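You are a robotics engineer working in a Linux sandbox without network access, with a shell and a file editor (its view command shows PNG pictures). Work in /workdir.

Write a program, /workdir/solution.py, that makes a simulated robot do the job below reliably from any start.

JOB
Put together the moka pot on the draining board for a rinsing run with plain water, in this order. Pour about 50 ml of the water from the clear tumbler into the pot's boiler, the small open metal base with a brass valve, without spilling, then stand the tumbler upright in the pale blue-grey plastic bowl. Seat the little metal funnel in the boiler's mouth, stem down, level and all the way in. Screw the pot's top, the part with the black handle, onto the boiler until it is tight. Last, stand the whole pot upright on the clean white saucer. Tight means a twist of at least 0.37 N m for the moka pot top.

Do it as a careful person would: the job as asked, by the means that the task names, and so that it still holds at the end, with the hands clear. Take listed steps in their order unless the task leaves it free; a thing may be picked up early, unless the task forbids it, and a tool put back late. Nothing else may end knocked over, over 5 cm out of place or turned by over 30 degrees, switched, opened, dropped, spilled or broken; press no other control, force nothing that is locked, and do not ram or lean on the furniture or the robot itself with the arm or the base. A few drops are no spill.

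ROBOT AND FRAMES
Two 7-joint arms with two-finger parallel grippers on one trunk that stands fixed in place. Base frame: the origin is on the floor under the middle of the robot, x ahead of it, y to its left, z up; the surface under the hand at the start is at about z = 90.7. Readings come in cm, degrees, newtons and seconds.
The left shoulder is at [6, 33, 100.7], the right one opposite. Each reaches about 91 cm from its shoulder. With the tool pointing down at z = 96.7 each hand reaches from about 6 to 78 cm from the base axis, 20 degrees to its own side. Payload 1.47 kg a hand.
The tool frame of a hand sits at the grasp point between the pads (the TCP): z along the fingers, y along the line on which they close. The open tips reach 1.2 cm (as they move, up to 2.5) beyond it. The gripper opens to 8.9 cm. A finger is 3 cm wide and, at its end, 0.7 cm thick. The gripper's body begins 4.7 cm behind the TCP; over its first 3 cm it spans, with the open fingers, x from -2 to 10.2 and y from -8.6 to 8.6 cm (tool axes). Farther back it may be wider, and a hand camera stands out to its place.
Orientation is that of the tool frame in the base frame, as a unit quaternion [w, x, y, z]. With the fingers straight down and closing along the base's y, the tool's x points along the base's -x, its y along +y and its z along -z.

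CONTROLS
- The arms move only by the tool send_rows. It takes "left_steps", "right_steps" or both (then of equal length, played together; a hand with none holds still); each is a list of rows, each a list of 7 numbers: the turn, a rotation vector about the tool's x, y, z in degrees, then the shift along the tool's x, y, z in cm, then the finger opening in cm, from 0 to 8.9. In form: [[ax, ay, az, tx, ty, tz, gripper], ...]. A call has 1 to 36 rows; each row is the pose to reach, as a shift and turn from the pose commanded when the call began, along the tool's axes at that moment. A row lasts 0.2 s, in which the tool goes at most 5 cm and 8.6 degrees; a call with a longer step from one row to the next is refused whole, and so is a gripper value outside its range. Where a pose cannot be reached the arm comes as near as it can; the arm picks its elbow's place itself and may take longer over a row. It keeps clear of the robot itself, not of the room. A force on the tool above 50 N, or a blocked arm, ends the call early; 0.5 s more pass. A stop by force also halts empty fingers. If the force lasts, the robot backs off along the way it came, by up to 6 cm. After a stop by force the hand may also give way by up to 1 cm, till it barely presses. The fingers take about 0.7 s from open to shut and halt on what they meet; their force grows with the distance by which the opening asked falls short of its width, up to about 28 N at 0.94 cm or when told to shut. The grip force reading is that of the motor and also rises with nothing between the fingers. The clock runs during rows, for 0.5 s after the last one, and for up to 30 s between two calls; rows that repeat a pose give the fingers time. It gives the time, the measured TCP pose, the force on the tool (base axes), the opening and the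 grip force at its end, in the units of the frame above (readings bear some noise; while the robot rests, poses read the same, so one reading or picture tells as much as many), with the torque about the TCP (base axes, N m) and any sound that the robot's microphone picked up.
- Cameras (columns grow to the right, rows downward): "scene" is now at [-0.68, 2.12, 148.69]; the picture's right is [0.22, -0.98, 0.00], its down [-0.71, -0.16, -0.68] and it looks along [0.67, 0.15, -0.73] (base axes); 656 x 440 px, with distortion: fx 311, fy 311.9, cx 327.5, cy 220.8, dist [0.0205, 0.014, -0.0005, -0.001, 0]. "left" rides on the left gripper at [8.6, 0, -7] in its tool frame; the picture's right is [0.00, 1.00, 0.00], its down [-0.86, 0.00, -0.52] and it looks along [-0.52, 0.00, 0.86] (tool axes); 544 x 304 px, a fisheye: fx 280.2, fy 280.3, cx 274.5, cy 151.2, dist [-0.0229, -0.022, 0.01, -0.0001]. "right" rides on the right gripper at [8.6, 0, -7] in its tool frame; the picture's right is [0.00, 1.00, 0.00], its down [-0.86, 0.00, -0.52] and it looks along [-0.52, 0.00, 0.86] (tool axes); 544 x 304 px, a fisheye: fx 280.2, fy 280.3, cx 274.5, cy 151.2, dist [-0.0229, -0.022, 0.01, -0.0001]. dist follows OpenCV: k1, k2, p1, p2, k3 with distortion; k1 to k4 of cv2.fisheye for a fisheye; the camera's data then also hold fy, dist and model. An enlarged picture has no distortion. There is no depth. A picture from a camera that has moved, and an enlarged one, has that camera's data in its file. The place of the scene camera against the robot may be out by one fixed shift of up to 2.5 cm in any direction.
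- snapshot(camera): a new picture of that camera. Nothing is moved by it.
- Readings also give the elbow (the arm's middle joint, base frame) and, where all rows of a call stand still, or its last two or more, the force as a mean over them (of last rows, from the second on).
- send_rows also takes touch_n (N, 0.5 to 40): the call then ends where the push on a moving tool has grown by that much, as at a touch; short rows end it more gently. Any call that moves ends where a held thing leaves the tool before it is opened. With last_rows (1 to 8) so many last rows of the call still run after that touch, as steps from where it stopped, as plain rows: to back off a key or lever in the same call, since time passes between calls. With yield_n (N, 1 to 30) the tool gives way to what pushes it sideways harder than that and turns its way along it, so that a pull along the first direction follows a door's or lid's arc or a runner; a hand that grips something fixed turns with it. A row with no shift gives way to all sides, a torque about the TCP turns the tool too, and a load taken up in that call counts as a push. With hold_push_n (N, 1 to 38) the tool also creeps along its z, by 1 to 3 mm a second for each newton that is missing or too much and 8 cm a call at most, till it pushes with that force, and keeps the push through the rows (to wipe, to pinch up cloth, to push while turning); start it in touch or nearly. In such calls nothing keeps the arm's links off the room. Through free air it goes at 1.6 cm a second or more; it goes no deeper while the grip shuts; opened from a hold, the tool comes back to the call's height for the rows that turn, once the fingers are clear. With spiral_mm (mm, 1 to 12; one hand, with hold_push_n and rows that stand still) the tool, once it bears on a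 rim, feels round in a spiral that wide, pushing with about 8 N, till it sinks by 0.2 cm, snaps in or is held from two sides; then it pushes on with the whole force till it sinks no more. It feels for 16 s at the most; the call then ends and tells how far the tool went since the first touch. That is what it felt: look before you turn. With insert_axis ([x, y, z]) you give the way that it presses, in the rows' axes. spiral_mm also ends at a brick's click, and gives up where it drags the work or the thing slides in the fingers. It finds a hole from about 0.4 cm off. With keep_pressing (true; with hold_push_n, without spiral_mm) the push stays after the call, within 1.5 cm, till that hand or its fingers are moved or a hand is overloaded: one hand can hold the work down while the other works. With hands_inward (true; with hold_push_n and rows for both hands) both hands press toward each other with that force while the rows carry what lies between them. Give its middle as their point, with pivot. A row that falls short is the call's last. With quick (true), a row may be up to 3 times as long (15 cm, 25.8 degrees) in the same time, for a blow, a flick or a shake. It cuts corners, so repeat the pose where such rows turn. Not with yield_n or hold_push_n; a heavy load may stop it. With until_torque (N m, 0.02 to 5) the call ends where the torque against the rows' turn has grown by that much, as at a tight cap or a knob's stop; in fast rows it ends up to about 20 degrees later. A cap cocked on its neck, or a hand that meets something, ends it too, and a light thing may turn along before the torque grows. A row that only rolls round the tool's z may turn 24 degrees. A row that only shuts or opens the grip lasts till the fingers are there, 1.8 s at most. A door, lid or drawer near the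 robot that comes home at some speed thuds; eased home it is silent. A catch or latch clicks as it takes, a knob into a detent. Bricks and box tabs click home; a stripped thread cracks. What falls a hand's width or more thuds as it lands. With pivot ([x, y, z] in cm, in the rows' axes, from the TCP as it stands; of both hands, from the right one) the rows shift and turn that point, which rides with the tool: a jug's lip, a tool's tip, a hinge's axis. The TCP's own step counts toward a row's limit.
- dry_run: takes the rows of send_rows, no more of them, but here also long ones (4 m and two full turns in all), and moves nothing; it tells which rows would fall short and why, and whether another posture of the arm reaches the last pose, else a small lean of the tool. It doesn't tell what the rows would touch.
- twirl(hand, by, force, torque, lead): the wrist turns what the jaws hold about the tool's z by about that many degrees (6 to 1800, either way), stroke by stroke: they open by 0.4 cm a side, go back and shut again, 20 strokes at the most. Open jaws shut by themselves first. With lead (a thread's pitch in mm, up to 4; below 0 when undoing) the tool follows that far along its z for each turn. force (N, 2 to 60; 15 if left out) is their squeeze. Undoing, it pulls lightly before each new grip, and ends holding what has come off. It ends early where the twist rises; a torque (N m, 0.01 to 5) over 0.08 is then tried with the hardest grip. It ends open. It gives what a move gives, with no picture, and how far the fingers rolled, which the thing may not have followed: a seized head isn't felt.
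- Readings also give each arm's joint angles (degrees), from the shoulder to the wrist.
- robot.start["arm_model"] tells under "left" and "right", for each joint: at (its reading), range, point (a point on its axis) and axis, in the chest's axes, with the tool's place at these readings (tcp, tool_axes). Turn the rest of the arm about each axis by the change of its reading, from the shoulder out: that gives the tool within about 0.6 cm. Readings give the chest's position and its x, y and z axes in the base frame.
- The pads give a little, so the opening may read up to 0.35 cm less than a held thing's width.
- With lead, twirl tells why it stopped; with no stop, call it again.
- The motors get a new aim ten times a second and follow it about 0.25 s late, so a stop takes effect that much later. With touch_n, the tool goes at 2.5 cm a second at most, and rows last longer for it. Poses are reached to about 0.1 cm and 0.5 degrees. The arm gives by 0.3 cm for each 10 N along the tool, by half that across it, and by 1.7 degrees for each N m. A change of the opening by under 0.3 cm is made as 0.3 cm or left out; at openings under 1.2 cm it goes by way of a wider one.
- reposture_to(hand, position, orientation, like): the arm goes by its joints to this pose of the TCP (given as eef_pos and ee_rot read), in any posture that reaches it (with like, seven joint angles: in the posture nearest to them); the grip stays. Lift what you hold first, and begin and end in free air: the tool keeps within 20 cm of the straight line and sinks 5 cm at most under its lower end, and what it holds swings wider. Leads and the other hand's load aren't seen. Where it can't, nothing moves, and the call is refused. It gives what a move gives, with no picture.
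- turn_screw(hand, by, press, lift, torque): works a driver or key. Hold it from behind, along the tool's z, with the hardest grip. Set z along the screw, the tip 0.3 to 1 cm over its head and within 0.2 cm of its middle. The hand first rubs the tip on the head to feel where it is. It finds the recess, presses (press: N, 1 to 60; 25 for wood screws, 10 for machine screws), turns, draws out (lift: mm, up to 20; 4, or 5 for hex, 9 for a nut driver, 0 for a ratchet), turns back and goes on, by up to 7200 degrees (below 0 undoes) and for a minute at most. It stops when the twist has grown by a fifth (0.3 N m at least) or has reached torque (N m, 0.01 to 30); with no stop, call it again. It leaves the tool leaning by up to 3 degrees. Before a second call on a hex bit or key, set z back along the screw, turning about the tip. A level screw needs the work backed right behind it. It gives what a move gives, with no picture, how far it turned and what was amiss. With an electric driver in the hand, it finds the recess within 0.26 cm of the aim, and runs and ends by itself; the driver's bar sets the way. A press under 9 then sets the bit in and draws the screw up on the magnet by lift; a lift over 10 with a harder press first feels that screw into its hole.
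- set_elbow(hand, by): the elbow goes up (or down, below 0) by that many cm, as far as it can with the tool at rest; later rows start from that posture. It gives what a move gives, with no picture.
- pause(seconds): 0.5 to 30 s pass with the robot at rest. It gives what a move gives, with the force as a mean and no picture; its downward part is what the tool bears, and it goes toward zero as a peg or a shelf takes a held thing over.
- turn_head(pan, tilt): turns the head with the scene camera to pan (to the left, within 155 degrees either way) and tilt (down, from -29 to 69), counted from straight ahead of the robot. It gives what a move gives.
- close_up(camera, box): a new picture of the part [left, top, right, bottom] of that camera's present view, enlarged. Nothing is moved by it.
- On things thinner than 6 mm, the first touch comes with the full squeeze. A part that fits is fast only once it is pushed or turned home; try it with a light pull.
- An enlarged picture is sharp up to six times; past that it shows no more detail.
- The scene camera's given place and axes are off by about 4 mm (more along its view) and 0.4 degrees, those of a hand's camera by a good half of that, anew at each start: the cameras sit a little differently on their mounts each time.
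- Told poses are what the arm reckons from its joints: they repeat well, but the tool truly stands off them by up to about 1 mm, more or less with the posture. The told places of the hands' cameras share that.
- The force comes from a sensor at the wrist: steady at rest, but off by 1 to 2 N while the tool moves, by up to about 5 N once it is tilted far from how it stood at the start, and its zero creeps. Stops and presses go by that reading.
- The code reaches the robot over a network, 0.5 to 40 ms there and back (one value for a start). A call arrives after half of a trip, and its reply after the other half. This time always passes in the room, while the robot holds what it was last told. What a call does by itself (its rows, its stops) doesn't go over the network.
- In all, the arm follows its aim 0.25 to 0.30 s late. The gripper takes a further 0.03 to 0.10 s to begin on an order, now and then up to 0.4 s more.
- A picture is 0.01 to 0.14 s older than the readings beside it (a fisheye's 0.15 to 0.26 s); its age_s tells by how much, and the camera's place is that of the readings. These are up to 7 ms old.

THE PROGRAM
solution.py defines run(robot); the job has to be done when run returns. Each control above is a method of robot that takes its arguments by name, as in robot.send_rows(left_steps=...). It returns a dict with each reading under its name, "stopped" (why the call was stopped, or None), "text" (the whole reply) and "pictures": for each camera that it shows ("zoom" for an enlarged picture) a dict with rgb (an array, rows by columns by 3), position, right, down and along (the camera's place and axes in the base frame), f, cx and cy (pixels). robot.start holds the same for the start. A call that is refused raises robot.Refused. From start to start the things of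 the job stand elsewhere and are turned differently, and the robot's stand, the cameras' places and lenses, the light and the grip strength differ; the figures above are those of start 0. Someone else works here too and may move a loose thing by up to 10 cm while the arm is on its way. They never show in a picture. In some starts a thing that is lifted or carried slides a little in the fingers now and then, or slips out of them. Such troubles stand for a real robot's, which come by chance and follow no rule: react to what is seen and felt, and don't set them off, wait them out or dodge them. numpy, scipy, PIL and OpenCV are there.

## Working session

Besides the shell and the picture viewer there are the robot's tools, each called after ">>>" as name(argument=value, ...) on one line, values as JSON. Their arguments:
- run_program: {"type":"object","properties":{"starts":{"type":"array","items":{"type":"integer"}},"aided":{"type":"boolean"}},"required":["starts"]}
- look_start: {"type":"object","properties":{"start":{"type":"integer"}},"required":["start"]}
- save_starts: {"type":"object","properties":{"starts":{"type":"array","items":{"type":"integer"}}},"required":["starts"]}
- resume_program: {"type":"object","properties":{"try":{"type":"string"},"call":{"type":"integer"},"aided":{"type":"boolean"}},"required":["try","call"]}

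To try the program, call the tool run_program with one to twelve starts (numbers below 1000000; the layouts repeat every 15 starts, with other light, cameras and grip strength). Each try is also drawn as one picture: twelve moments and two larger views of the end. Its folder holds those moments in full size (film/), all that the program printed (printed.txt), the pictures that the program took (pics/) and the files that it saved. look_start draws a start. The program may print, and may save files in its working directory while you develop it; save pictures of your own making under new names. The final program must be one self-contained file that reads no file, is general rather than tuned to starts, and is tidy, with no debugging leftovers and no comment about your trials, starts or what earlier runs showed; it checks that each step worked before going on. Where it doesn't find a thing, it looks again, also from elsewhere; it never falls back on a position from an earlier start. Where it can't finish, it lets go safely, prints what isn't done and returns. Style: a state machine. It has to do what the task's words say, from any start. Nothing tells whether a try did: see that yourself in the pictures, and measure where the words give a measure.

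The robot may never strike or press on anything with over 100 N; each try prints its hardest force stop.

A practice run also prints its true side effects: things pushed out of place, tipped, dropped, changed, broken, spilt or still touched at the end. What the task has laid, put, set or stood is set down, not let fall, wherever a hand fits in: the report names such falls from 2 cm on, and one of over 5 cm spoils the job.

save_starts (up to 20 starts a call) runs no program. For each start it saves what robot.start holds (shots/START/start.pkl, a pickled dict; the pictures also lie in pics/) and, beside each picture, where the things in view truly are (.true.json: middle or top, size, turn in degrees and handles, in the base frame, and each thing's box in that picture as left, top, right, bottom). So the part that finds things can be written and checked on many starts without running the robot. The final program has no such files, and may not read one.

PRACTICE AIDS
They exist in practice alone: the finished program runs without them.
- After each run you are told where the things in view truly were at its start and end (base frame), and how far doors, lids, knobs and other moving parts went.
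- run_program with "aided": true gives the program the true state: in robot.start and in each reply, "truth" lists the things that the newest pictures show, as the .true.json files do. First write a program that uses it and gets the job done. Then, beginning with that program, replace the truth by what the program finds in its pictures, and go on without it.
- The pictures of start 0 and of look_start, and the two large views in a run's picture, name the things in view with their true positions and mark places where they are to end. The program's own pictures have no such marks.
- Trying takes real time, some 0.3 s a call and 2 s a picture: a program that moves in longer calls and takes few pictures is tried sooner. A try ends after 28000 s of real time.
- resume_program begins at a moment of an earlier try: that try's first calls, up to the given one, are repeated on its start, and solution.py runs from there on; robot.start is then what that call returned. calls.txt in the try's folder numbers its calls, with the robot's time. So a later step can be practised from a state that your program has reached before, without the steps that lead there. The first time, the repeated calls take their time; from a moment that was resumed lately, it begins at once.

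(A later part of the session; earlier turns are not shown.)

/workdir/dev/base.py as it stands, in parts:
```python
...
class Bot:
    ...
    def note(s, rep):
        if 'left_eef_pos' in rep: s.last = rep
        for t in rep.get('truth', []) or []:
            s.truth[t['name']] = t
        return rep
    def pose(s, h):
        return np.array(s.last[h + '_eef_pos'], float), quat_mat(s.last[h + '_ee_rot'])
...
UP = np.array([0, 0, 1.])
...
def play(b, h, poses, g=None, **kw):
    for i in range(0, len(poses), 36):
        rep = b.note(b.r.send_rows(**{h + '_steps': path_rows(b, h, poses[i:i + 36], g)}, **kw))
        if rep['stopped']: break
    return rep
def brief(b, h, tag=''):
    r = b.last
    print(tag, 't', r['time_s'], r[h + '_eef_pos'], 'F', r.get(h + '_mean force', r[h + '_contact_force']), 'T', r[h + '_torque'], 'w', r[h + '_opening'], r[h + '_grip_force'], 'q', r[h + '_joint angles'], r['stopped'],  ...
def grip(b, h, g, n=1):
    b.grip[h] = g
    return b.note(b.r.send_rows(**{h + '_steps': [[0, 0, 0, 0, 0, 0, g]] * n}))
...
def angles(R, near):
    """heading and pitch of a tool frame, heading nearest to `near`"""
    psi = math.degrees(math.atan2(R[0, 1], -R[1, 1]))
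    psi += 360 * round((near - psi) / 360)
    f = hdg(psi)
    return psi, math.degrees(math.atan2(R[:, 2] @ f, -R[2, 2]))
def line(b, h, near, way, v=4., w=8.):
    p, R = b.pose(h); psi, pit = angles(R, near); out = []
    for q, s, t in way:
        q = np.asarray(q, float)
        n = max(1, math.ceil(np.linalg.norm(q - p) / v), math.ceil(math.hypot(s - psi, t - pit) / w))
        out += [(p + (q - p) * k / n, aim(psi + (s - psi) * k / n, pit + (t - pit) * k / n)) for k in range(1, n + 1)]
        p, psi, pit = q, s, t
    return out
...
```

```bash
cd /workdir; sed -n 132,150p runs/015_start0/calls.txt | tr '\n' ';'; cat > dev/e10.py <<'EOF'
def run(robot):
    rep = robot.pause(seconds=.5); robot.start.update(rep)
    b = Bot(robot); h = 'right'; b.grip[h] = 4.2
    p, R = b.pose(h); psi, _ = angles(R, 60); brief(b, h, 'start')
    c = np.array([42.8, 10.28, 98.05])
    def f(tag):
        b.note(robot.pause(seconds=.5)); r = b.last
        print(tag, (np.array(r['right_eef_pos']) - c).round(2), r['right_mean force'], r['right_torque'], r['right_opening'])
    def fun():
        rep = robot.snapshot(camera='right'); print('     ', [(t['name'][9:], t['centre'], t.get('tilt')) for t in rep['truth'] if t['name'] in ('moka pot funnel', 'moka pot boiler')])
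    for dx, dy in ((0, 0), (.1, 0), (0, .1), (-.1, 0), (0, -.1)):
        q = c + [dx, dy, 0]
        for i in range(2): play(b, h, line(b, h, psi, [(q + 2.6 * UP, psi, 0)], v=1))
        f('above')
        rep = play(b, h, line(b, h, psi, [(q + .6 * UP, psi, 0)], v=.12), touch_n=3); print(rep['stopped']); f('at')
        if (dx, dy) == (0, 0): print(rep['text']); fun()
    play(b, h, line(b, h, psi, [(c + 2.6 * UP, psi, 0)], v=1))
    for z in (2.0, 1.8, 1.6, 1.4, 1.2, .8):
        play(b, h, line(b, h, psi, [(c + z * UP, psi, 0)], v=.2)); f('z %.1f' % z)
        if b.last['right_mean force'][2] > 15: break
    fun()
EOF
cat dev/base.py dev/e10.py > solution.py
```

```text
132 166.4 s send_rows;133 167.9 s pause;134 167.9 s snapshot;135 173.7 s send_rows;136 174.5 s send_rows;137 175.2 s send_rows;138 175.2 s snapshot;139 175.2 s close_up;140 175.3 s snapshot;141 176.6 s send_rows;142 177.4 s send_rows;143 178.1 s send_rows;144 181.4 s send_rows;145 182.8 s send_rows;146 184.1 s send_rows;147 184.1 s snapshot;148 184.1 s close_up;149 185.7 s send_rows;150 187.7 s send_rows;
```

>>> resume_program(try="runs/015_start0", call=143, aided=true)

```text
start 0: the program ran to its end; ended at 226 s after 41 calls; force stops 0; side effects: moka funnel is still touched; picture: runs/016_start0/film.png
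truly, at the start (base frame, cm): tumbler middle [54.1, 30.7, 95.0], turned -146.0 degrees; moka pot boiler middle [42.8, 10.3, 93.3], turned 144.0 degrees; moka pot funnel middle [65.7, -11.3, 93.2], turned -2.0 degrees; moka boiler top [42.8, 10.2, 90.9], turned 144.0 degrees; saucer middle [45.9, -13.5, 91.7], turned -151.0 degrees; moka pot lid middle [61.0, 3.1, 98.3], turned to -0.0 degrees (shut 0.0, open 110.0); moka pot top middle [61.0, 1.8, 94.0], turned -90.0 degrees
truly, at the end (base frame, cm): tumbler middle [70.2, 24.7, 95.4], turned 165.0 degrees; moka pot boiler middle [42.8, 10.2, 93.3], turned 144.0 degrees; moka pot funnel middle [42.7, 10.1, 94.6], turned 5.0 degrees; moka boiler top [42.7, 10.2, 90.9], turned 144.0 degrees; saucer middle [45.9, -13.5, 91.7], turned -151.0 degrees; moka pot lid middle [61.0, 3.1, 98.3], turned to -0.0 degrees (shut 0.0, open 110.0); moka pot top middle [61.0, 1.8, 94.0], turned -90.0 degrees; dishwasher start key middle [30.4, 13.7, 73.5], slid to -0.0 (shut 0.0, open 0.2); small plastic bowl middle [70.3, 24.6, 94.2], turned 112.0 degrees; dishwasher power key middle [30.4, 25.8, 72.9], slid to -0.0 (shut 0.0, open 0.2); thirteenth curtain ring middle [28.2, 38.8, 83.7], slid to -0.0 (shut 0.0, open 55.2); dishwasher programme dial middle [29.7, -13.7, 72.9], turned to 0.0 degrees (shut 0.0, open 180.0); eleventh curtain ring middle [28.2, 48.5, 83.7], slid to -0.0 (shut 0.0, open 47.1); twelfth curtain ring middle [28.2, 43.9, 83.7], slid to 0.0 (shut 0.0, open 50.9); tenth curtain ring middle [28.2, 56.7, 83.8], slid to -0.0 (shut 0.0, open 39.7); ninth curtain ring middle [28.2, 62.4, 83.8], slid to 0.0 (shut 0.0, open 34.8)
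truly, parts that move: moka pot lid turns from 0 (shut) to 110 (open) degrees: -0 at the start, -0 to -0 on the way, -0 at the end; twelfth curtain ring slides from 0 (shut) to 509 (open) mm: 0 at the start, 0 to 0 on the way, 0 at the end; eleventh curtain ring slides from 0 (shut) to 471 (open) mm: -0 at the start, -0 to -0 on the way, -0 at the end; thirteenth curtain ring slides from 0 (shut) to 552 (open) mm: -0 at the start, -0 to -0 on the way, -0 at the end; tenth curtain ring slides from 0 (shut) to 397 (open) mm: -0 at the start, -0 to -0 on the way, -0 at the end; ninth curtain ring slides from 0 (shut) to 348 (open) mm: 0 at the start, 0 to 0 on the way, 0 at the end; eighth curtain ring slides from 0 (shut) to 295 (open) mm: -0 at the start, -0 to -0 on the way, -0 at the end; dishwasher start key slides from 0 (shut) to 2 (open) mm: -0 at the start, -0 to -0 on the way, -0 at the end
0.0] 4.52
None
at [0.03 0.   0.65] [-0.21, -0.23, -0.11] [0.02, -0.01, 0.01] 4.52
time_s: 185.6
left_eef_pos: [29.94, 45.97, 121.98]
left_ee_rot: [-0.001, 0.996, -0.085, 0.002]
left_contact_force: [-0.6, 0.0, 0.2]
left_torque: [0.0, -0.1, 0.0]
left_opening: 8.84
left_grip_force: 0.1
left_joint angles: [46.6, -46.6, -32.5, 100.2, -26.6, 118.6, -0.3]
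left_elbow: [-4.5, 48.22, 124.0]
right_eef_pos: [42.84, 10.27, 98.68]
right_ee_rot: [-0.003, 0.846, 0.534, -0.001]
right_contact_force: [0.0, -0.2, -0.1]
right_torque: [0.03, 0.0, 0.01]
right_opening: 4.52
right_grip_force: 18.3
right_joint angles: [-5.4, 55.1, 90.1, 86.0, -54.8, 92.1, 16.9]
right_elbow: [30.4, -30.09, 117.5]
right joints allow a turn about the tool's z of: [170.0, -200.0]
chest position: [0.01, 0.0, 100.69]
chest axes: [[1.0, 0.0, 0.0], [0.0, 1.0, 0.0], [0.0, 0.0, 1.0]]
head pan, tilt: [12.6, 47.1]
      [('boiler', [42.8, 10.3, 93.3], 0), ('funnel', [42.8, 10.3, 94.4], 0)]
above [0.13 0.02 2.59] [-0.2, -0.03, -0.18] [0.02, -0.03, 0.0] 4.52
None
at [ 0.11 -0.03  0.54] [-0.33, -0.11, -0.12] [0.03, -0.04, 0.01] 4.52
above [ 0.1  -0.01  2.6 ] [-0.26, -0.1, -0.17] [0.02, -0.03, 0.01] 4.52
stopped in row 10 (right hand): the force on the tool changed by as much as was asked; the commanded pose now lies on the row's line, as far along as the tool got
at [0.01 0.1  1.66] [-0.18, -0.23, 0.11] [0.04, -0.03, 0.01] 4.52
above [-0.16  0.    2.59] [-0.28, -0.13, -0.13] [0.03, -0.06, 0.0] 4.52
stopped in row 11 (right hand): the force on the tool changed by as much as was asked; the commanded pose now lies on the row's line, as far along as the tool got
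at [-0.09  0.06  1.71] [0.0, -0.22, 0.24] [0.05, -0.04, 0.0] 4.52
above [ 0.   -0.09  2.54] [-0.14, -0.1, -0.17] [0.02, -0.01, 0.0] 4.52
stopped in row 11 (right hand): the force on the tool changed by as much as was asked; the commanded pose now lies on the row's line, as far along as the tool got
at [ 0.03 -0.09  1.67] [-0.3, 0.05, -0.17] [0.0, -0.06, 0.01] 4.52
z 2.0 [ 0.06 -0.03  1.96] [-0.15, -0.21, -0.03] [0.05, -0.05, 0.0] 4.52
z 1.8 [-0.08  0.03  1.77] [-0.23, -0.31, -0.14] [0.07, -0.05, 0.0] 4.52
z 1.6 [ 0.07 -0.05  1.64] [-0.21, -0.04, -0.17] [0.0, -0.06, -0.01] 4.52
z 1.4 [0.02 0.04 1.39] [-0.35, -0.15, -0.14] [0.03, -0.05, 0.01] 4.52
z 1.2 [0.01 0.   1.2 ] [-0.29, -0.13, -0.15] [0.04, -0.04, 0.0] 4.52
z 0.8 [-0.01  0.    0.82] [-0.4, -0.07, -0.14] [0.02, -0.08, 0.0] 4.52
      [('boiler', [42.8, 10.2, 93.3], 0), ('funnel', [42.7, 10.1, 94.6], 2)]
```

```bash
cd /workdir; cat > dev/e10.py <<'EOF'
def run(robot):
    rep = robot.pause(seconds=.5); robot.start.update(rep)
    b = Bot(robot); h = 'right'; b.grip[h] = 4.2
    p, R = b.pose(h); psi, _ = angles(R, 60)
    c = np.array([42.85, 10.26, 98.05])
    def f(tag):
        b.note(robot.pause(seconds=.5)); r = b.last
        print(tag, r['time_s'], (np.array(r['right_eef_pos']) - c).round(2), r['right_mean force'], r['right_torque'], r['right_opening'])
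    def fun():
        rep = robot.snapshot(camera='right'); print('     ', [(t['name'][9:], t['centre'], t.get('tilt')) for t in rep['truth'] if t['name'] in ('moka pot funnel', 'moka pot boiler')])
        return np.array([t['centre'] for t in rep['truth'] if t['name'] == 'moka pot boiler'][0])
    q = c + [0, .17, 0]
    for i in range(2): play(b, h, line(b, h, psi, [(q + 2.2 * UP, psi, 0)], v=1))
    for i in range(6):
        b.note(robot.send_rows(right_steps=[[0, 0, 0, 0, 0, .35 if i == 0 else .12, 4.2]])); f('push %d' % i)
        if b.last['right_mean force'][2] > 12: break
    o = fun(); c[:2] += o[:2] - [42.8, 10.3]
    for dx, dy in ((-.17, 0), (.12, -.15)):
        q = c + [dx, dy, 0]
        for i in range(2): play(b, h, line(b, h, psi, [(q + 2.2 * UP, psi, 0)], v=1))
        rep = b.note(robot.send_rows(right_steps=[[0, 0, 0, 0, 0, 0, 4.2]] * 3, hold_push_n=5, spiral_mm=3))
        print([l for l in rep['text'].split('\n') if not l.startswith(('left', 'right_', 'chest', 'head'))]); f('spiral'); fun()
EOF
cat dev/base.py dev/e10.py > solution.py
```

```text
(no output)
```

>>> resume_program(try="runs/015_start0", call=143, aided=true)

```text
start 0: the program ran to its end; ended at 206 s after 26 calls; force stops 0; side effects: moka boiler is still touched; moka funnel is still touched; picture: runs/017_start0/film.png
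truly, at the start (base frame, cm): tumbler middle [54.1, 30.7, 95.0], turned -146.0 degrees; moka pot boiler middle [42.8, 10.3, 93.3], turned 144.0 degrees; moka pot funnel middle [65.7, -11.3, 93.2], turned -2.0 degrees; moka boiler top [42.8, 10.2, 90.9], turned 144.0 degrees; saucer middle [45.9, -13.5, 91.7], turned -151.0 degrees; moka pot lid middle [61.0, 3.1, 98.3], turned to -0.0 degrees (shut 0.0, open 110.0); moka pot top middle [61.0, 1.8, 94.0], turned -90.0 degrees
truly, at the end (base frame, cm): tumbler middle [70.2, 24.7, 95.4], turned 165.0 degrees; moka pot boiler middle [42.8, 10.2, 93.3], turned 144.0 degrees; moka pot funnel middle [42.5, 10.2, 94.5], turned 5.0 degrees; moka boiler top [42.8, 10.2, 90.9], turned 144.0 degrees; saucer middle [45.9, -13.5, 91.7], turned -151.0 degrees; moka pot lid middle [61.0, 3.1, 98.3], turned to -0.0 degrees (shut 0.0, open 110.0); moka pot top middle [61.0, 1.8, 94.0], turned -90.0 degrees; dishwasher start key middle [30.4, 13.7, 73.5], slid to -0.0 (shut 0.0, open 0.2); small plastic bowl middle [70.3, 24.6, 94.2], turned 112.0 degrees; dishwasher power key middle [30.4, 25.8, 72.9], slid to -0.0 (shut 0.0, open 0.2); thirteenth curtain ring middle [28.2, 38.8, 83.7], slid to -0.0 (shut 0.0, open 55.2); dishwasher programme dial middle [29.7, -13.7, 72.9], turned to 0.0 degrees (shut 0.0, open 180.0); eleventh curtain ring middle [28.2, 48.5, 83.7], slid to -0.0 (shut 0.0, open 47.1); twelfth curtain ring middle [28.2, 43.9, 83.7], slid to 0.0 (shut 0.0, open 50.9); tenth curtain ring middle [28.2, 56.7, 83.8], slid to -0.0 (shut 0.0, open 39.7); ninth curtain ring middle [28.2, 62.4, 83.8], slid to 0.0 (shut 0.0, open 34.8)
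truly, parts that move: moka pot lid turns from 0 (shut) to 110 (open) degrees: -0 at the start, -0 to -0 on the way, -0 at the end; dishwasher start key slides from 0 (shut) to 2 (open) mm: -0 at the start, -0 to -0 on the way, -0 at the end; dishwasher power key slides from 0 (shut) to 2 (open) mm: -0 at the start, -0 to -0 on the way, -0 at the end; thirteenth curtain ring slides from 0 (shut) to 552 (open) mm: -0 at the start, -0 to -0 on the way, -0 at the end; eleventh curtain ring slides from 0 (shut) to 471 (open) mm: -0 at the start, -0 to -0 on the way, -0 at the end; twelfth curtain ring slides from 0 (shut) to 509 (open) mm: 0 at the start, 0 to 0 on the way, 0 at the end; dishwasher programme dial turns from 0 (shut) to 180 (open) degrees: 0 at the start, 0 to 0 on the way, 0 at the end; tenth curtain ring slides from 0 (shut) to 397 (open) mm: -0 at the start, -0 to -0 on the way, -0 at the end
push 0 182.4 [0.   0.19 1.89] [-0.19, -0.21, -0.06] [0.01, -0.03, 0.01] 4.52
push 1 184.1 [0.   0.17 1.8 ] [-0.16, -0.12, -0.11] [0.02, -0.01, 0.02] 4.52
push 2 185.9 [-0.01  0.2   1.7 ] [0.17, -0.58, 2.35] [0.07, -0.04, 0.01] 4.52
push 3 187.6 [-0.01  0.2   1.7 ] [0.04, -1.1, 4.3] [0.06, 0.01, 0.02] 4.52
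push 4 189.4 [-0.03  0.18  1.62] [-0.18, -1.79, 5.34] [0.06, 0.0, 0.01] 4.52
push 5 191.1 [-0.02  0.18  1.6 ] [-0.23, -2.18, 6.74] [-0.01, -0.05, 0.03] 4.48
      [('boiler', [42.8, 10.3, 93.3], 0), ('funnel', [42.9, 10.5, 95.4], 2)]
['time_s: 197.4', "right joints allow a turn about the tool's z of: [180.0, -200.0]", 'the right tool went since the first touch: [0.16, 0.0, -0.65]', 'stopped in row 3 (right hand): it sank and bears again, or is held from two sides; the commanded pose is now the measured one']
spiral 198.4 [0.03 0.02 0.96] [-0.07, -0.1, 0.31] [0.03, 0.0, 0.01] 4.44
      [('boiler', [42.7, 10.3, 93.3], 0), ('funnel', [42.4, 10.3, 95.1], 10)]
['time_s: 204.5', "right joints allow a turn about the tool's z of: [180.0, -190.0]", 'the right tool went since the first touch: [-0.01, 0.05, -1.21]', 'stopped in row 3 (right hand): it sank and bears again, or is held from two sides; the commanded pose is now the measured one']
spiral 205.5 [ 0.1  -0.05  0.36] [-0.25, -0.25, 0.49] [0.05, -0.04, 0.01] 4.44
      [('boiler', [42.8, 10.2, 93.3], 0), ('funnel', [42.5, 10.2, 94.5], 9)]
```

```bash
cd /workdir; cat > dev/e10.py <<'EOF'
def run(robot):
    rep = robot.pause(seconds=.5); robot.start.update(rep)
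    b = Bot(robot); h = 'right'; grip(b, h, 0, 3)
    p, R = b.pose(h); psi, _ = angles(R, 60)
    c = np.array([42.85, 10.26, 98.05])
    def f(tag):
        r = b.last
        print(tag, r['time_s'], (np.array(r['right_eef_pos']) - c).round(2), (np.array(r.get('right_mean force', r['right_contact_force'])) - f0).round(2), r['right_torque'], r['right_opening'], (r['stopped'] or '')[:50])
    def fun():
        rep = robot.snapshot(camera='right'); print('     ', [(t['name'][9:], t['centre'], t.get('tilt')) for t in rep['truth'] if t['name'] in ('moka pot funnel', 'moka pot boiler')])
    for k, (dx, dy) in enumerate(((-.13, .05), (.1, .13), (.03, -.16), (.2, -.05))):
        q = c + [dx, dy, 0]
        play(b, h, line(b, h, psi, [(q + 2.8 * UP, psi, 0)], v=1)); play(b, h, line(b, h, psi, [(q + 2.1 * UP, psi, 0)], v=.3))
        f0 = np.array(b.note(robot.pause(seconds=.5))['right_mean force'])
        play(b, h, line(b, h, psi, [(q + 1.2 * UP, psi, 0)], v=.06), touch_n=1.2); f('touch')
        step = np.zeros(3)
        for i in range(6):
            if b.pose(h)[0][2] < c[2] + 1.35: break
            s = b.pose(h)[1].T @ step
            b.note(robot.send_rows(right_steps=[[0, 0, 0, s[0], s[1], 0, 0]] * 5, hold_push_n=2)); f('  press')
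            F = np.array(b.last.get('right_mean force', b.last['right_contact_force'])) - f0; F[2] = 0
            step = F / np.linalg.norm(F) * .08
        fun()
EOF
cat dev/base.py dev/e10.py > solution.py
```

```text
(no output)
```

>>> resume_program(try="runs/015_start0", call=143, aided=true)

```text
start 0: the program ran to its end; ended at 226 s after 37 calls; force stops 0; side effects: moka funnel is still touched; picture: runs/018_start0/film.png
truly, at the start (base frame, cm): tumbler middle [54.1, 30.7, 95.0], turned -146.0 degrees; moka pot boiler middle [42.8, 10.3, 93.3], turned 144.0 degrees; moka pot funnel middle [65.7, -11.3, 93.2], turned -2.0 degrees; moka boiler top [42.8, 10.2, 90.9], turned 144.0 degrees; saucer middle [45.9, -13.5, 91.7], turned -151.0 degrees; moka pot lid middle [61.0, 3.1, 98.3], turned to -0.0 degrees (shut 0.0, open 110.0); moka pot top middle [61.0, 1.8, 94.0], turned -90.0 degrees
truly, at the end (base frame, cm): tumbler middle [70.2, 24.7, 95.4], turned 165.0 degrees; moka pot boiler middle [43.0, 10.2, 93.3], turned 144.0 degrees; moka pot funnel middle [43.0, 10.2, 94.8], turned 5.0 degrees; moka boiler top [42.9, 10.2, 90.9], turned 144.0 degrees; saucer middle [45.9, -13.5, 91.7], turned -151.0 degrees; moka pot lid middle [61.0, 3.1, 98.3], turned to -0.0 degrees (shut 0.0, open 110.0); moka pot top middle [61.0, 1.8, 94.0], turned -90.0 degrees; dishwasher start key middle [30.4, 13.7, 73.5], slid to -0.0 (shut 0.0, open 0.2); small plastic bowl middle [70.3, 24.6, 94.2], turned 112.0 degrees; dishwasher power key middle [30.4, 25.8, 72.9], slid to -0.0 (shut 0.0, open 0.2); thirteenth curtain ring middle [28.2, 38.8, 83.7], slid to -0.0 (shut 0.0, open 55.2); dishwasher programme dial middle [29.7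, -13.7, 72.9], turned to 0.0 degrees (shut 0.0, open 180.0); eleventh curtain ring middle [28.2, 48.5, 83.7], slid to -0.0 (shut 0.0, open 47.1); twelfth curtain ring middle [28.2, 43.9, 83.7], slid to 0.0 (shut 0.0, open 50.9); tenth curtain ring middle [28.2, 56.7, 83.8], slid to -0.0 (shut 0.0, open 39.7); ninth curtain ring middle [28.2, 62.4, 83.8], slid to 0.0 (shut 0.0, open 34.8)
truly, parts that move: moka pot lid turns from 0 (shut) to 110 (open) degrees: -0 at the start, -0 to -0 on the way, -0 at the end; dishwasher start key slides from 0 (shut) to 2 (open) mm: -0 at the start, -0 to -0 on the way, -0 at the end; dishwasher power key slides from 0 (shut) to 2 (open) mm: -0 at the start, -0 to -0 on the way, -0 at the end; thirteenth curtain ring slides from 0 (shut) to 552 (open) mm: -0 at the start, -0 to -0 on the way, -0 at the end; eleventh curtain ring slides from 0 (shut) to 471 (open) mm: -0 at the start, -0 to -0 on the way, -0 at the end; twelfth curtain ring slides from 0 (shut) to 509 (open) mm: 0 at the start, 0 to 0 on the way, 0 at the end; dishwasher programme dial turns from 0 (shut) to 180 (open) degrees: 0 at the start, 0 to 0 on the way, 0 at the end; tenth curtain ring slides from 0 (shut) to 397 (open) mm: -0 at the start, -0 to -0 on the way, -0 at the end
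touch 186.8 [-0.08  0.05  1.28] [-0.15  0.03  0.42] [0.05, -0.02, 0.0] 4.52 stopped in row 15 (right hand): the force on the t
      [('boiler', [42.8, 10.3, 93.3], 0), ('funnel', [42.8, 10.3, 95.0], 0)]
touch 192.4 [0.07 0.1  1.68] [-0.31 -0.5   0.17] [0.05, 0.0, 0.0] 4.52 stopped in row 10 (right hand): the force on the t
  press 193.9 [0.06 0.11 1.67] [-0.4  -0.87  2.1 ] [0.05, -0.01, 0.0] 4.52 
  press 195.5 [ 0.06 -0.03  1.69] [-0.27  0.2   2.04] [0.03, -0.03, 0.0] 4.52 
  press 197.0 [0.03 0.04 1.66] [ 0.   -0.48  1.93] [0.08, -0.05, 0.01] 4.52 
  press 198.6 [ 0.01 -0.01  1.5 ] [-0.04 -0.03  0.32] [0.03, -0.02, 0.0] 4.52 
  press 200.1 [-0.06 -0.08  1.04] [-0.1  -0.05 -0.16] [0.05, -0.02, 0.01] 4.52 
      [('boiler', [42.8, 10.2, 93.3], 0), ('funnel', [42.8, 10.2, 94.8], 0)]
touch 205.7 [ 0.02 -0.19  1.71] [-0.01  0.15  0.29] [0.04, 0.0, 0.0] 4.52 stopped in row 9 (right hand): the force on the to
  press 207.3 [ 0.02 -0.18  1.7 ] [0.14 0.03 2.05] [0.01, 0.0, 0.01] 4.52 
  press 208.8 [ 0.05 -0.16  1.7 ] [-0.53 -0.05  1.71] [0.06, -0.03, 0.0] 4.52 
  press 210.4 [ 0.04 -0.15  1.7 ] [0.06 0.05 2.51] [0.01, -0.03, 0.01] 4.52 
  press 211.9 [ 0.04 -0.15  1.69] [0.04 0.11 2.02] [-0.01, -0.05, 0.0] 4.52 
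  press 213.4 [ 0.08 -0.04  1.71] [-0.26 -0.17  1.51] [0.05, -0.03, 0.01] 4.52 
  press 215.0 [ 0.08 -0.03  1.7 ] [-0.23 -0.16  2.41] [0.02, -0.06, 0.0] 4.52 
      [('boiler', [42.8, 10.2, 93.3], 0), ('funnel', [42.9, 10.2, 95.4], 0)]
touch 220.3 [ 0.15 -0.07  1.7 ] [-0.03 -0.04  0.44] [0.08, -0.03, 0.0] 4.52 stopped in row 9 (right hand): the force on the to
  press 221.8 [ 0.2  -0.04  1.69] [-0.86 -0.29  2.1 ] [0.04, -0.06, -0.01] 4.52 
  press 223.3 [ 0.13 -0.06  1.66] [-0.05  0.05  1.97] [0.03, -0.05, 0.0] 4.52 
  press 224.9 [0.03 0.02 1.5 ] [ 0.13 -0.03  0.34] [0.07, -0.05, 0.0] 4.52 
  press 226.4 [ 0.15 -0.04  1.05] [-0.04  0.19  0.15] [0.05, -0.01, 0.01] 4.52 
      [('boiler', [43.0, 10.2, 93.3], 0), ('funnel', [43.0, 10.2, 94.8], 0)]
```

```bash
cd /workdir; ls; ls dev dev/src runs; cat dev/src/10_motion.py
```

```text
dev
pics
runs
shots
solution.py
start0
dev:
base.py
e1.py
e10.py
e2.py
e3.py
e4.py
e5.py
e6.py
e7.py
e8.py
e9.py
lay.py
logs.py
mk.sh
mont.py
src
u.py
unwrap.py
vt.py

dev/src:
10_motion.py
20_vision.py
30_water.py
40_job.py
90_aided.py

runs:
002_start0
003_start0
004_start0
005_start0
006_start0
007_start0
008_start0
009_start0
010_start0
011_start0
012_start0
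013_start0
014_start0
015_start0
016_start0
017_start0
018_start0
import math
from dataclasses import dataclass, replace

import cv2
import numpy as np
from scipy.optimize import brentq, least_squares
from scipy.spatial.transform import Rotation

UP = np.array([0.0, 0.0, 1.0])
BOARD = 90.55
WIDE = 8.9

# Radius and height of the room that each thing takes up.
SIZE = {'tumbler': (3.96, 9.2), 'bowl': (7.4, 7.6), 'boiler': (3.7, 5.5),
        'funnel': (2.35, 5.1), 'top': (4.0, 10.25), 'saucer': (7.5, 2.0), 'pot': (4.0, 14.85)}


class Trouble(Exception):
    """A step did not work out; the state machine decides how to go on."""


# ---------------------------------------------------------------- geometry

def heading(degrees):
    return np.array([math.cos(math.radians(degrees)), math.sin(math.radians(degrees)), 0.0])


def bearing(vector):
    return math.degrees(math.atan2(vector[1], vector[0]))


def wrap(degrees):
    return (degrees + 180.0) % 360.0 - 180.0


def spin(vector_degrees):
    return Rotation.from_rotvec(np.radians(vector_degrees)).as_matrix()


def apart(a, b):
    return math.hypot(a[0] - b[0], a[1] - b[1])


FLIP = np.diag([1.0, -1.0, -1.0])


@dataclass(frozen=True)
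class Pose:
    """A tool pose: its x heads to psi, its fingers lean that way by pitch and to the left by side."""
    at: np.ndarray
    psi: float
    pitch: float = 0.0
    side: float = 0.0

    @classmethod
    def of(cls, at, axes, near):
        _, _, z, w = Rotation.from_matrix(axes @ FLIP).as_quat()
        psi = near + wrap(math.degrees(2 * math.atan2(z, w)) - near)
        swing = Rotation.from_matrix(spin(-psi * UP) @ axes @ FLIP).as_rotvec(degrees=True)
        return cls(np.array(at, float), psi, -swing[1], swing[0])

    @property
    def axes(self):
        return spin(self.psi * UP) @ spin([self.side, -self.pitch, 0.0]) @ FLIP

    def shifted(self, by):
        return replace(self, at=self.at + by)

    def raised_to(self, z):
        return self.shifted(max(0.0, z - self.at[2]) * UP)

    def placing(self, point, where):
        """The pose of this attitude that brings a point of the tool frame to a place."""
        return replace(self, at=where - self.axes @ point)

    def toward(self, other, share):
        return Pose(*(a + (b - a) * share for a, b in zip(vars(self).values(), vars(other).values())))


def steps(start, goals, stride, turn=7.5, eased=False):
    """Poses from start through the goals, at most stride cm and turn degrees apart."""
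    poses = []
    for goal in goals:
        angle = math.hypot(goal.psi - start.psi, goal.pitch - start.pitch, goal.side - start.side)
        count = max(np.linalg.norm(goal.at - start.at) / stride, angle / turn)
        count = max(1, math.ceil(count * (math.pi / 2 if eased else 1)))
        shares = np.arange(1, count + 1) / count
        if eased:
            shares = (1 - np.cos(math.pi * shares)) / 2
        poses += [start.toward(goal, share) for share in shares]
        start = goal
    return poses


@dataclass
class Thing:
    """Where a thing stands: the middle of its foot and, for the pot's top, its handle's heading."""
    name: str
    foot: np.ndarray
    handle: float = None

    def columns(self):
        """Upright cylinders (x, y, radius, top z) that hold the thing."""
        radius, height = SIZE[self.name]
        columns = [(*self.foot[:2], radius, self.foot[2] + height)]
        if self.handle is not None:
            columns.append((*(self.foot + 5.2 * heading(self.handle))[:2], 1.2, self.foot[2] + height - 2.9))
        return columns


@dataclass
class Load:
    """A held thing: its foot and its upward axis in the tool frame."""
    name: str
    foot: np.ndarray
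    axis: np.ndarray

    def balls(self):
        radius, height = SIZE[self.name]
        radius += 2.3 * (self.name in ('top', 'pot'))
        across = np.cross(self.axis, [0.0, 1.0, 0.0])
        ring = [radius * (math.cos(a) * across + math.sin(a) * np.cross(self.axis, across))
                for a in np.linspace(0, 2 * math.pi, 12, endpoint=False)]
        return [(*(self.foot + self.axis * h + r), 0.0) for h in (0, height / 2, height) for r in ring]


def hand_balls(opening):
    """Balls (x, y, z, radius) in the tool frame that hold the hand, its camera and the wrist."""
    balls = [(0.35, 0, -7.1, 2.5), (0, 0, -15, 5.0), (0, 0, -20, 5.0), (-4.2, 0, -9.0, 1.9),
             (-4.2, 0, -10.8, 1.9), (9.05, 0, -8, 2.3), (5.5, 0, -11, 1.8), (-7.6, 0, -24.7, 5.2)]
    for side in (-1, 1):
        finger = side * (opening / 2 + 0.35)
        balls += [(x, finger, z, 0.6) for x in (-1.0, 1.0) for z in (-0.6, 1.3)]
        balls += [(0, side * (opening / 2 + 1.2), -3, 1.5), (0, side * (opening / 4 + 4.6), -6, 1.6),
                  (0.35, side * 3, -7.1, 2.5), (0, side * 2, -10.5, 3.3), (-5.4, side * 5.4, -24.7, 5.2)]
    return balls


def clearance(poses, balls, things):
    """The least gap between balls that ride on the tool through these poses and the things."""
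    columns = np.array([column for thing in things for column in thing.columns()])
    if not len(columns):
        return 99.0
    balls = np.array(balls, float)
    points = np.stack([pose.at + balls[:, :3] @ pose.axes.T for pose in poses])[:, :, None]
    beside = np.linalg.norm(points[..., :2] - columns[:, :2], axis=-1) - columns[:, 2]
    above = points[..., 2] - columns[:, 3]
    gap = np.hypot(np.maximum(beside, 0), np.maximum(above, 0)) + np.minimum(np.maximum(beside, above), 0)
    return float((gap - balls[:, 3, None]).min())


# ---------------------------------------------------------------- arms

class Link:
    """Passes calls to the robot and keeps its newest readings."""

    def __init__(self, robot):
        self.robot = robot
        self.readings = robot.start

    def __call__(self, control, **arguments):
        try:
            reply = getattr(self.robot, control)(**arguments)
        except self.robot.Refused as refusal:
            raise Trouble(f'{control} was refused: {refusal}') from refusal
        if 'left_eef_pos' in reply:
            self.readings = reply
        return reply


class Arm:
    WRIST_BACK, WRIST_OFF = 24.7, 7.6
    LONGEST, SHORTEST = 64.0, 22.0
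    ROLL = 162.0

    def __init__(self, link, side):
        self.link, self.side = link, side
        self.sign = 1 if side == 'left' else -1
        start = link.readings
        self.shoulder = (np.array(start['chest position'])
                         + np.array(start['arm_model'][side]['point'][0]) @ np.array(start['chest axes']))
        self.asked = WIDE
        self.load = None

    def reading(self, name):
        return self.link.readings[f'{self.side}_{name}']

    @property
    def pose(self):
        at, (w, x, y, z) = self.reading('eef_pos'), self.reading('ee_rot')
        near = self.outward(at) + self.sign * self.reading('joint angles')[6]
        return Pose.of(at, Rotation.from_quat([x, y, z, w]).as_matrix(), near)

    def outward(self, at):
        return bearing(np.asarray(at) - self.shoulder)

    def balls(self, opening=None):
        return hand_balls(opening or self.reading('opening')) + (self.load.balls() if self.load else [])

    def stretch(self, pose):
        """How far the wrist has to be from the shoulder."""
        along = pose.axes[:, 2]
        way = pose.at - self.WRIST_BACK * along - self.shoulder
        axial = way @ along
        return math.hypot(axial, np.linalg.norm(way - axial * along) - self.WRIST_OFF)

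    def reaches(self, *poses):
        return all(self.SHORTEST <= self.stretch(pose) <= self.LONGEST
                   and abs(pose.psi - self.outward(pose.at)) <= self.ROLL + 1 for pose in poses)

    def leaned(self, pose):
        """The pose, leaning outward as far as it must to come within reach."""
        axis = np.cross(heading(self.outward(pose.at)), UP)

        def lean(degrees):
            return Pose.of(pose.at, spin(degrees * axis) @ pose.axes, pose.psi)

        if self.stretch(pose) <= self.LONGEST:
            return pose
        if self.stretch(lean(35)) > self.LONGEST:
            return lean(35)
        return lean(brentq(lambda degrees: self.stretch(lean(degrees)) - self.LONGEST, 0, 35, xtol=0.01))

    def rows(self, poses):
        start = self.pose
        back = start.axes.T
        return [[*Rotation.from_matrix(back @ pose.axes).as_rotvec(degrees=True).tolist(),
                 *(back @ (pose.at - start.at)).tolist(), self.asked] for pose in poses]

    def send(self, rows, **options):
        """Plays rows; returns why they were stopped, or None."""
        return self.link('send_rows', **{self.side + '_steps': rows}, **options)['stopped']

    def follow(self, poses, **options):
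        for first in range(0, len(poses), 36):
            stopped = self.send(self.rows(poses[first:first + 36]), **options)
            if stopped:
                return stopped
        return None

    def route(self, goals, stride, eased=False):
        """Steps through the goals that lean where they must and keep within a row's limits."""
        start = self.pose
        turn = 5.0 if eased else 7.5
        return steps(start, [self.leaned(pose) for pose in steps(start, goals, stride, turn, eased)], 4.8, 8.3)

    def move(self, *goals, stride=4.0, eased=False):
        """Goes through free air to the last goal and makes sure that it has arrived."""
        goal = self.leaned(goals[-1])
        stopped = self.follow(self.route(goals, stride, eased))
        for _ in range(2):
            now = self.pose
            off = np.linalg.norm(now.at - goal.at)
            if stopped or off > 3:
                break
            if off < 0.08 and math.hypot(now.psi - goal.psi, now.pitch - goal.pitch, now.side - goal.side) < 0.45:
                return
            stopped = self.follow(steps(now, [goal], 1.0))
        if stopped or np.linalg.norm(self.pose.at - goal.at) > 0.5:
            raise Trouble(f'the {self.side} hand did not get where it was going ({stopped or "out of reach"})')

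    def feel(self, goal, stride, touch):
        """Goes toward the goal till it touches something; returns how far short it stayed."""
        stopped = self.follow(self.route([goal], stride), touch_n=touch)
        return float(np.linalg.norm(self.pose.at - goal.at)) if stopped else 0.0

    def grip(self, opening):
        """Sets the fingers and returns the opening that they came to."""
        self.asked = float(opening)
        self.send([[0, 0, 0, 0, 0, 0, self.asked]] * 3)
        return self.reading('opening')

    def borne(self):
        """The downward force on the tool, at rest."""
        return -self.link('pause', seconds=1.0)[f'{self.side}_mean force'][2]

    def take_up(self, thing):
        """Notes a thing that stands between the fingers as held."""
        pose = self.pose
        foot = pose.axes.T @ (thing.foot - pose.at)
        foot[1] = 0.0
        self.load = Load(thing.name, foot, pose.axes.T @ UP)
```

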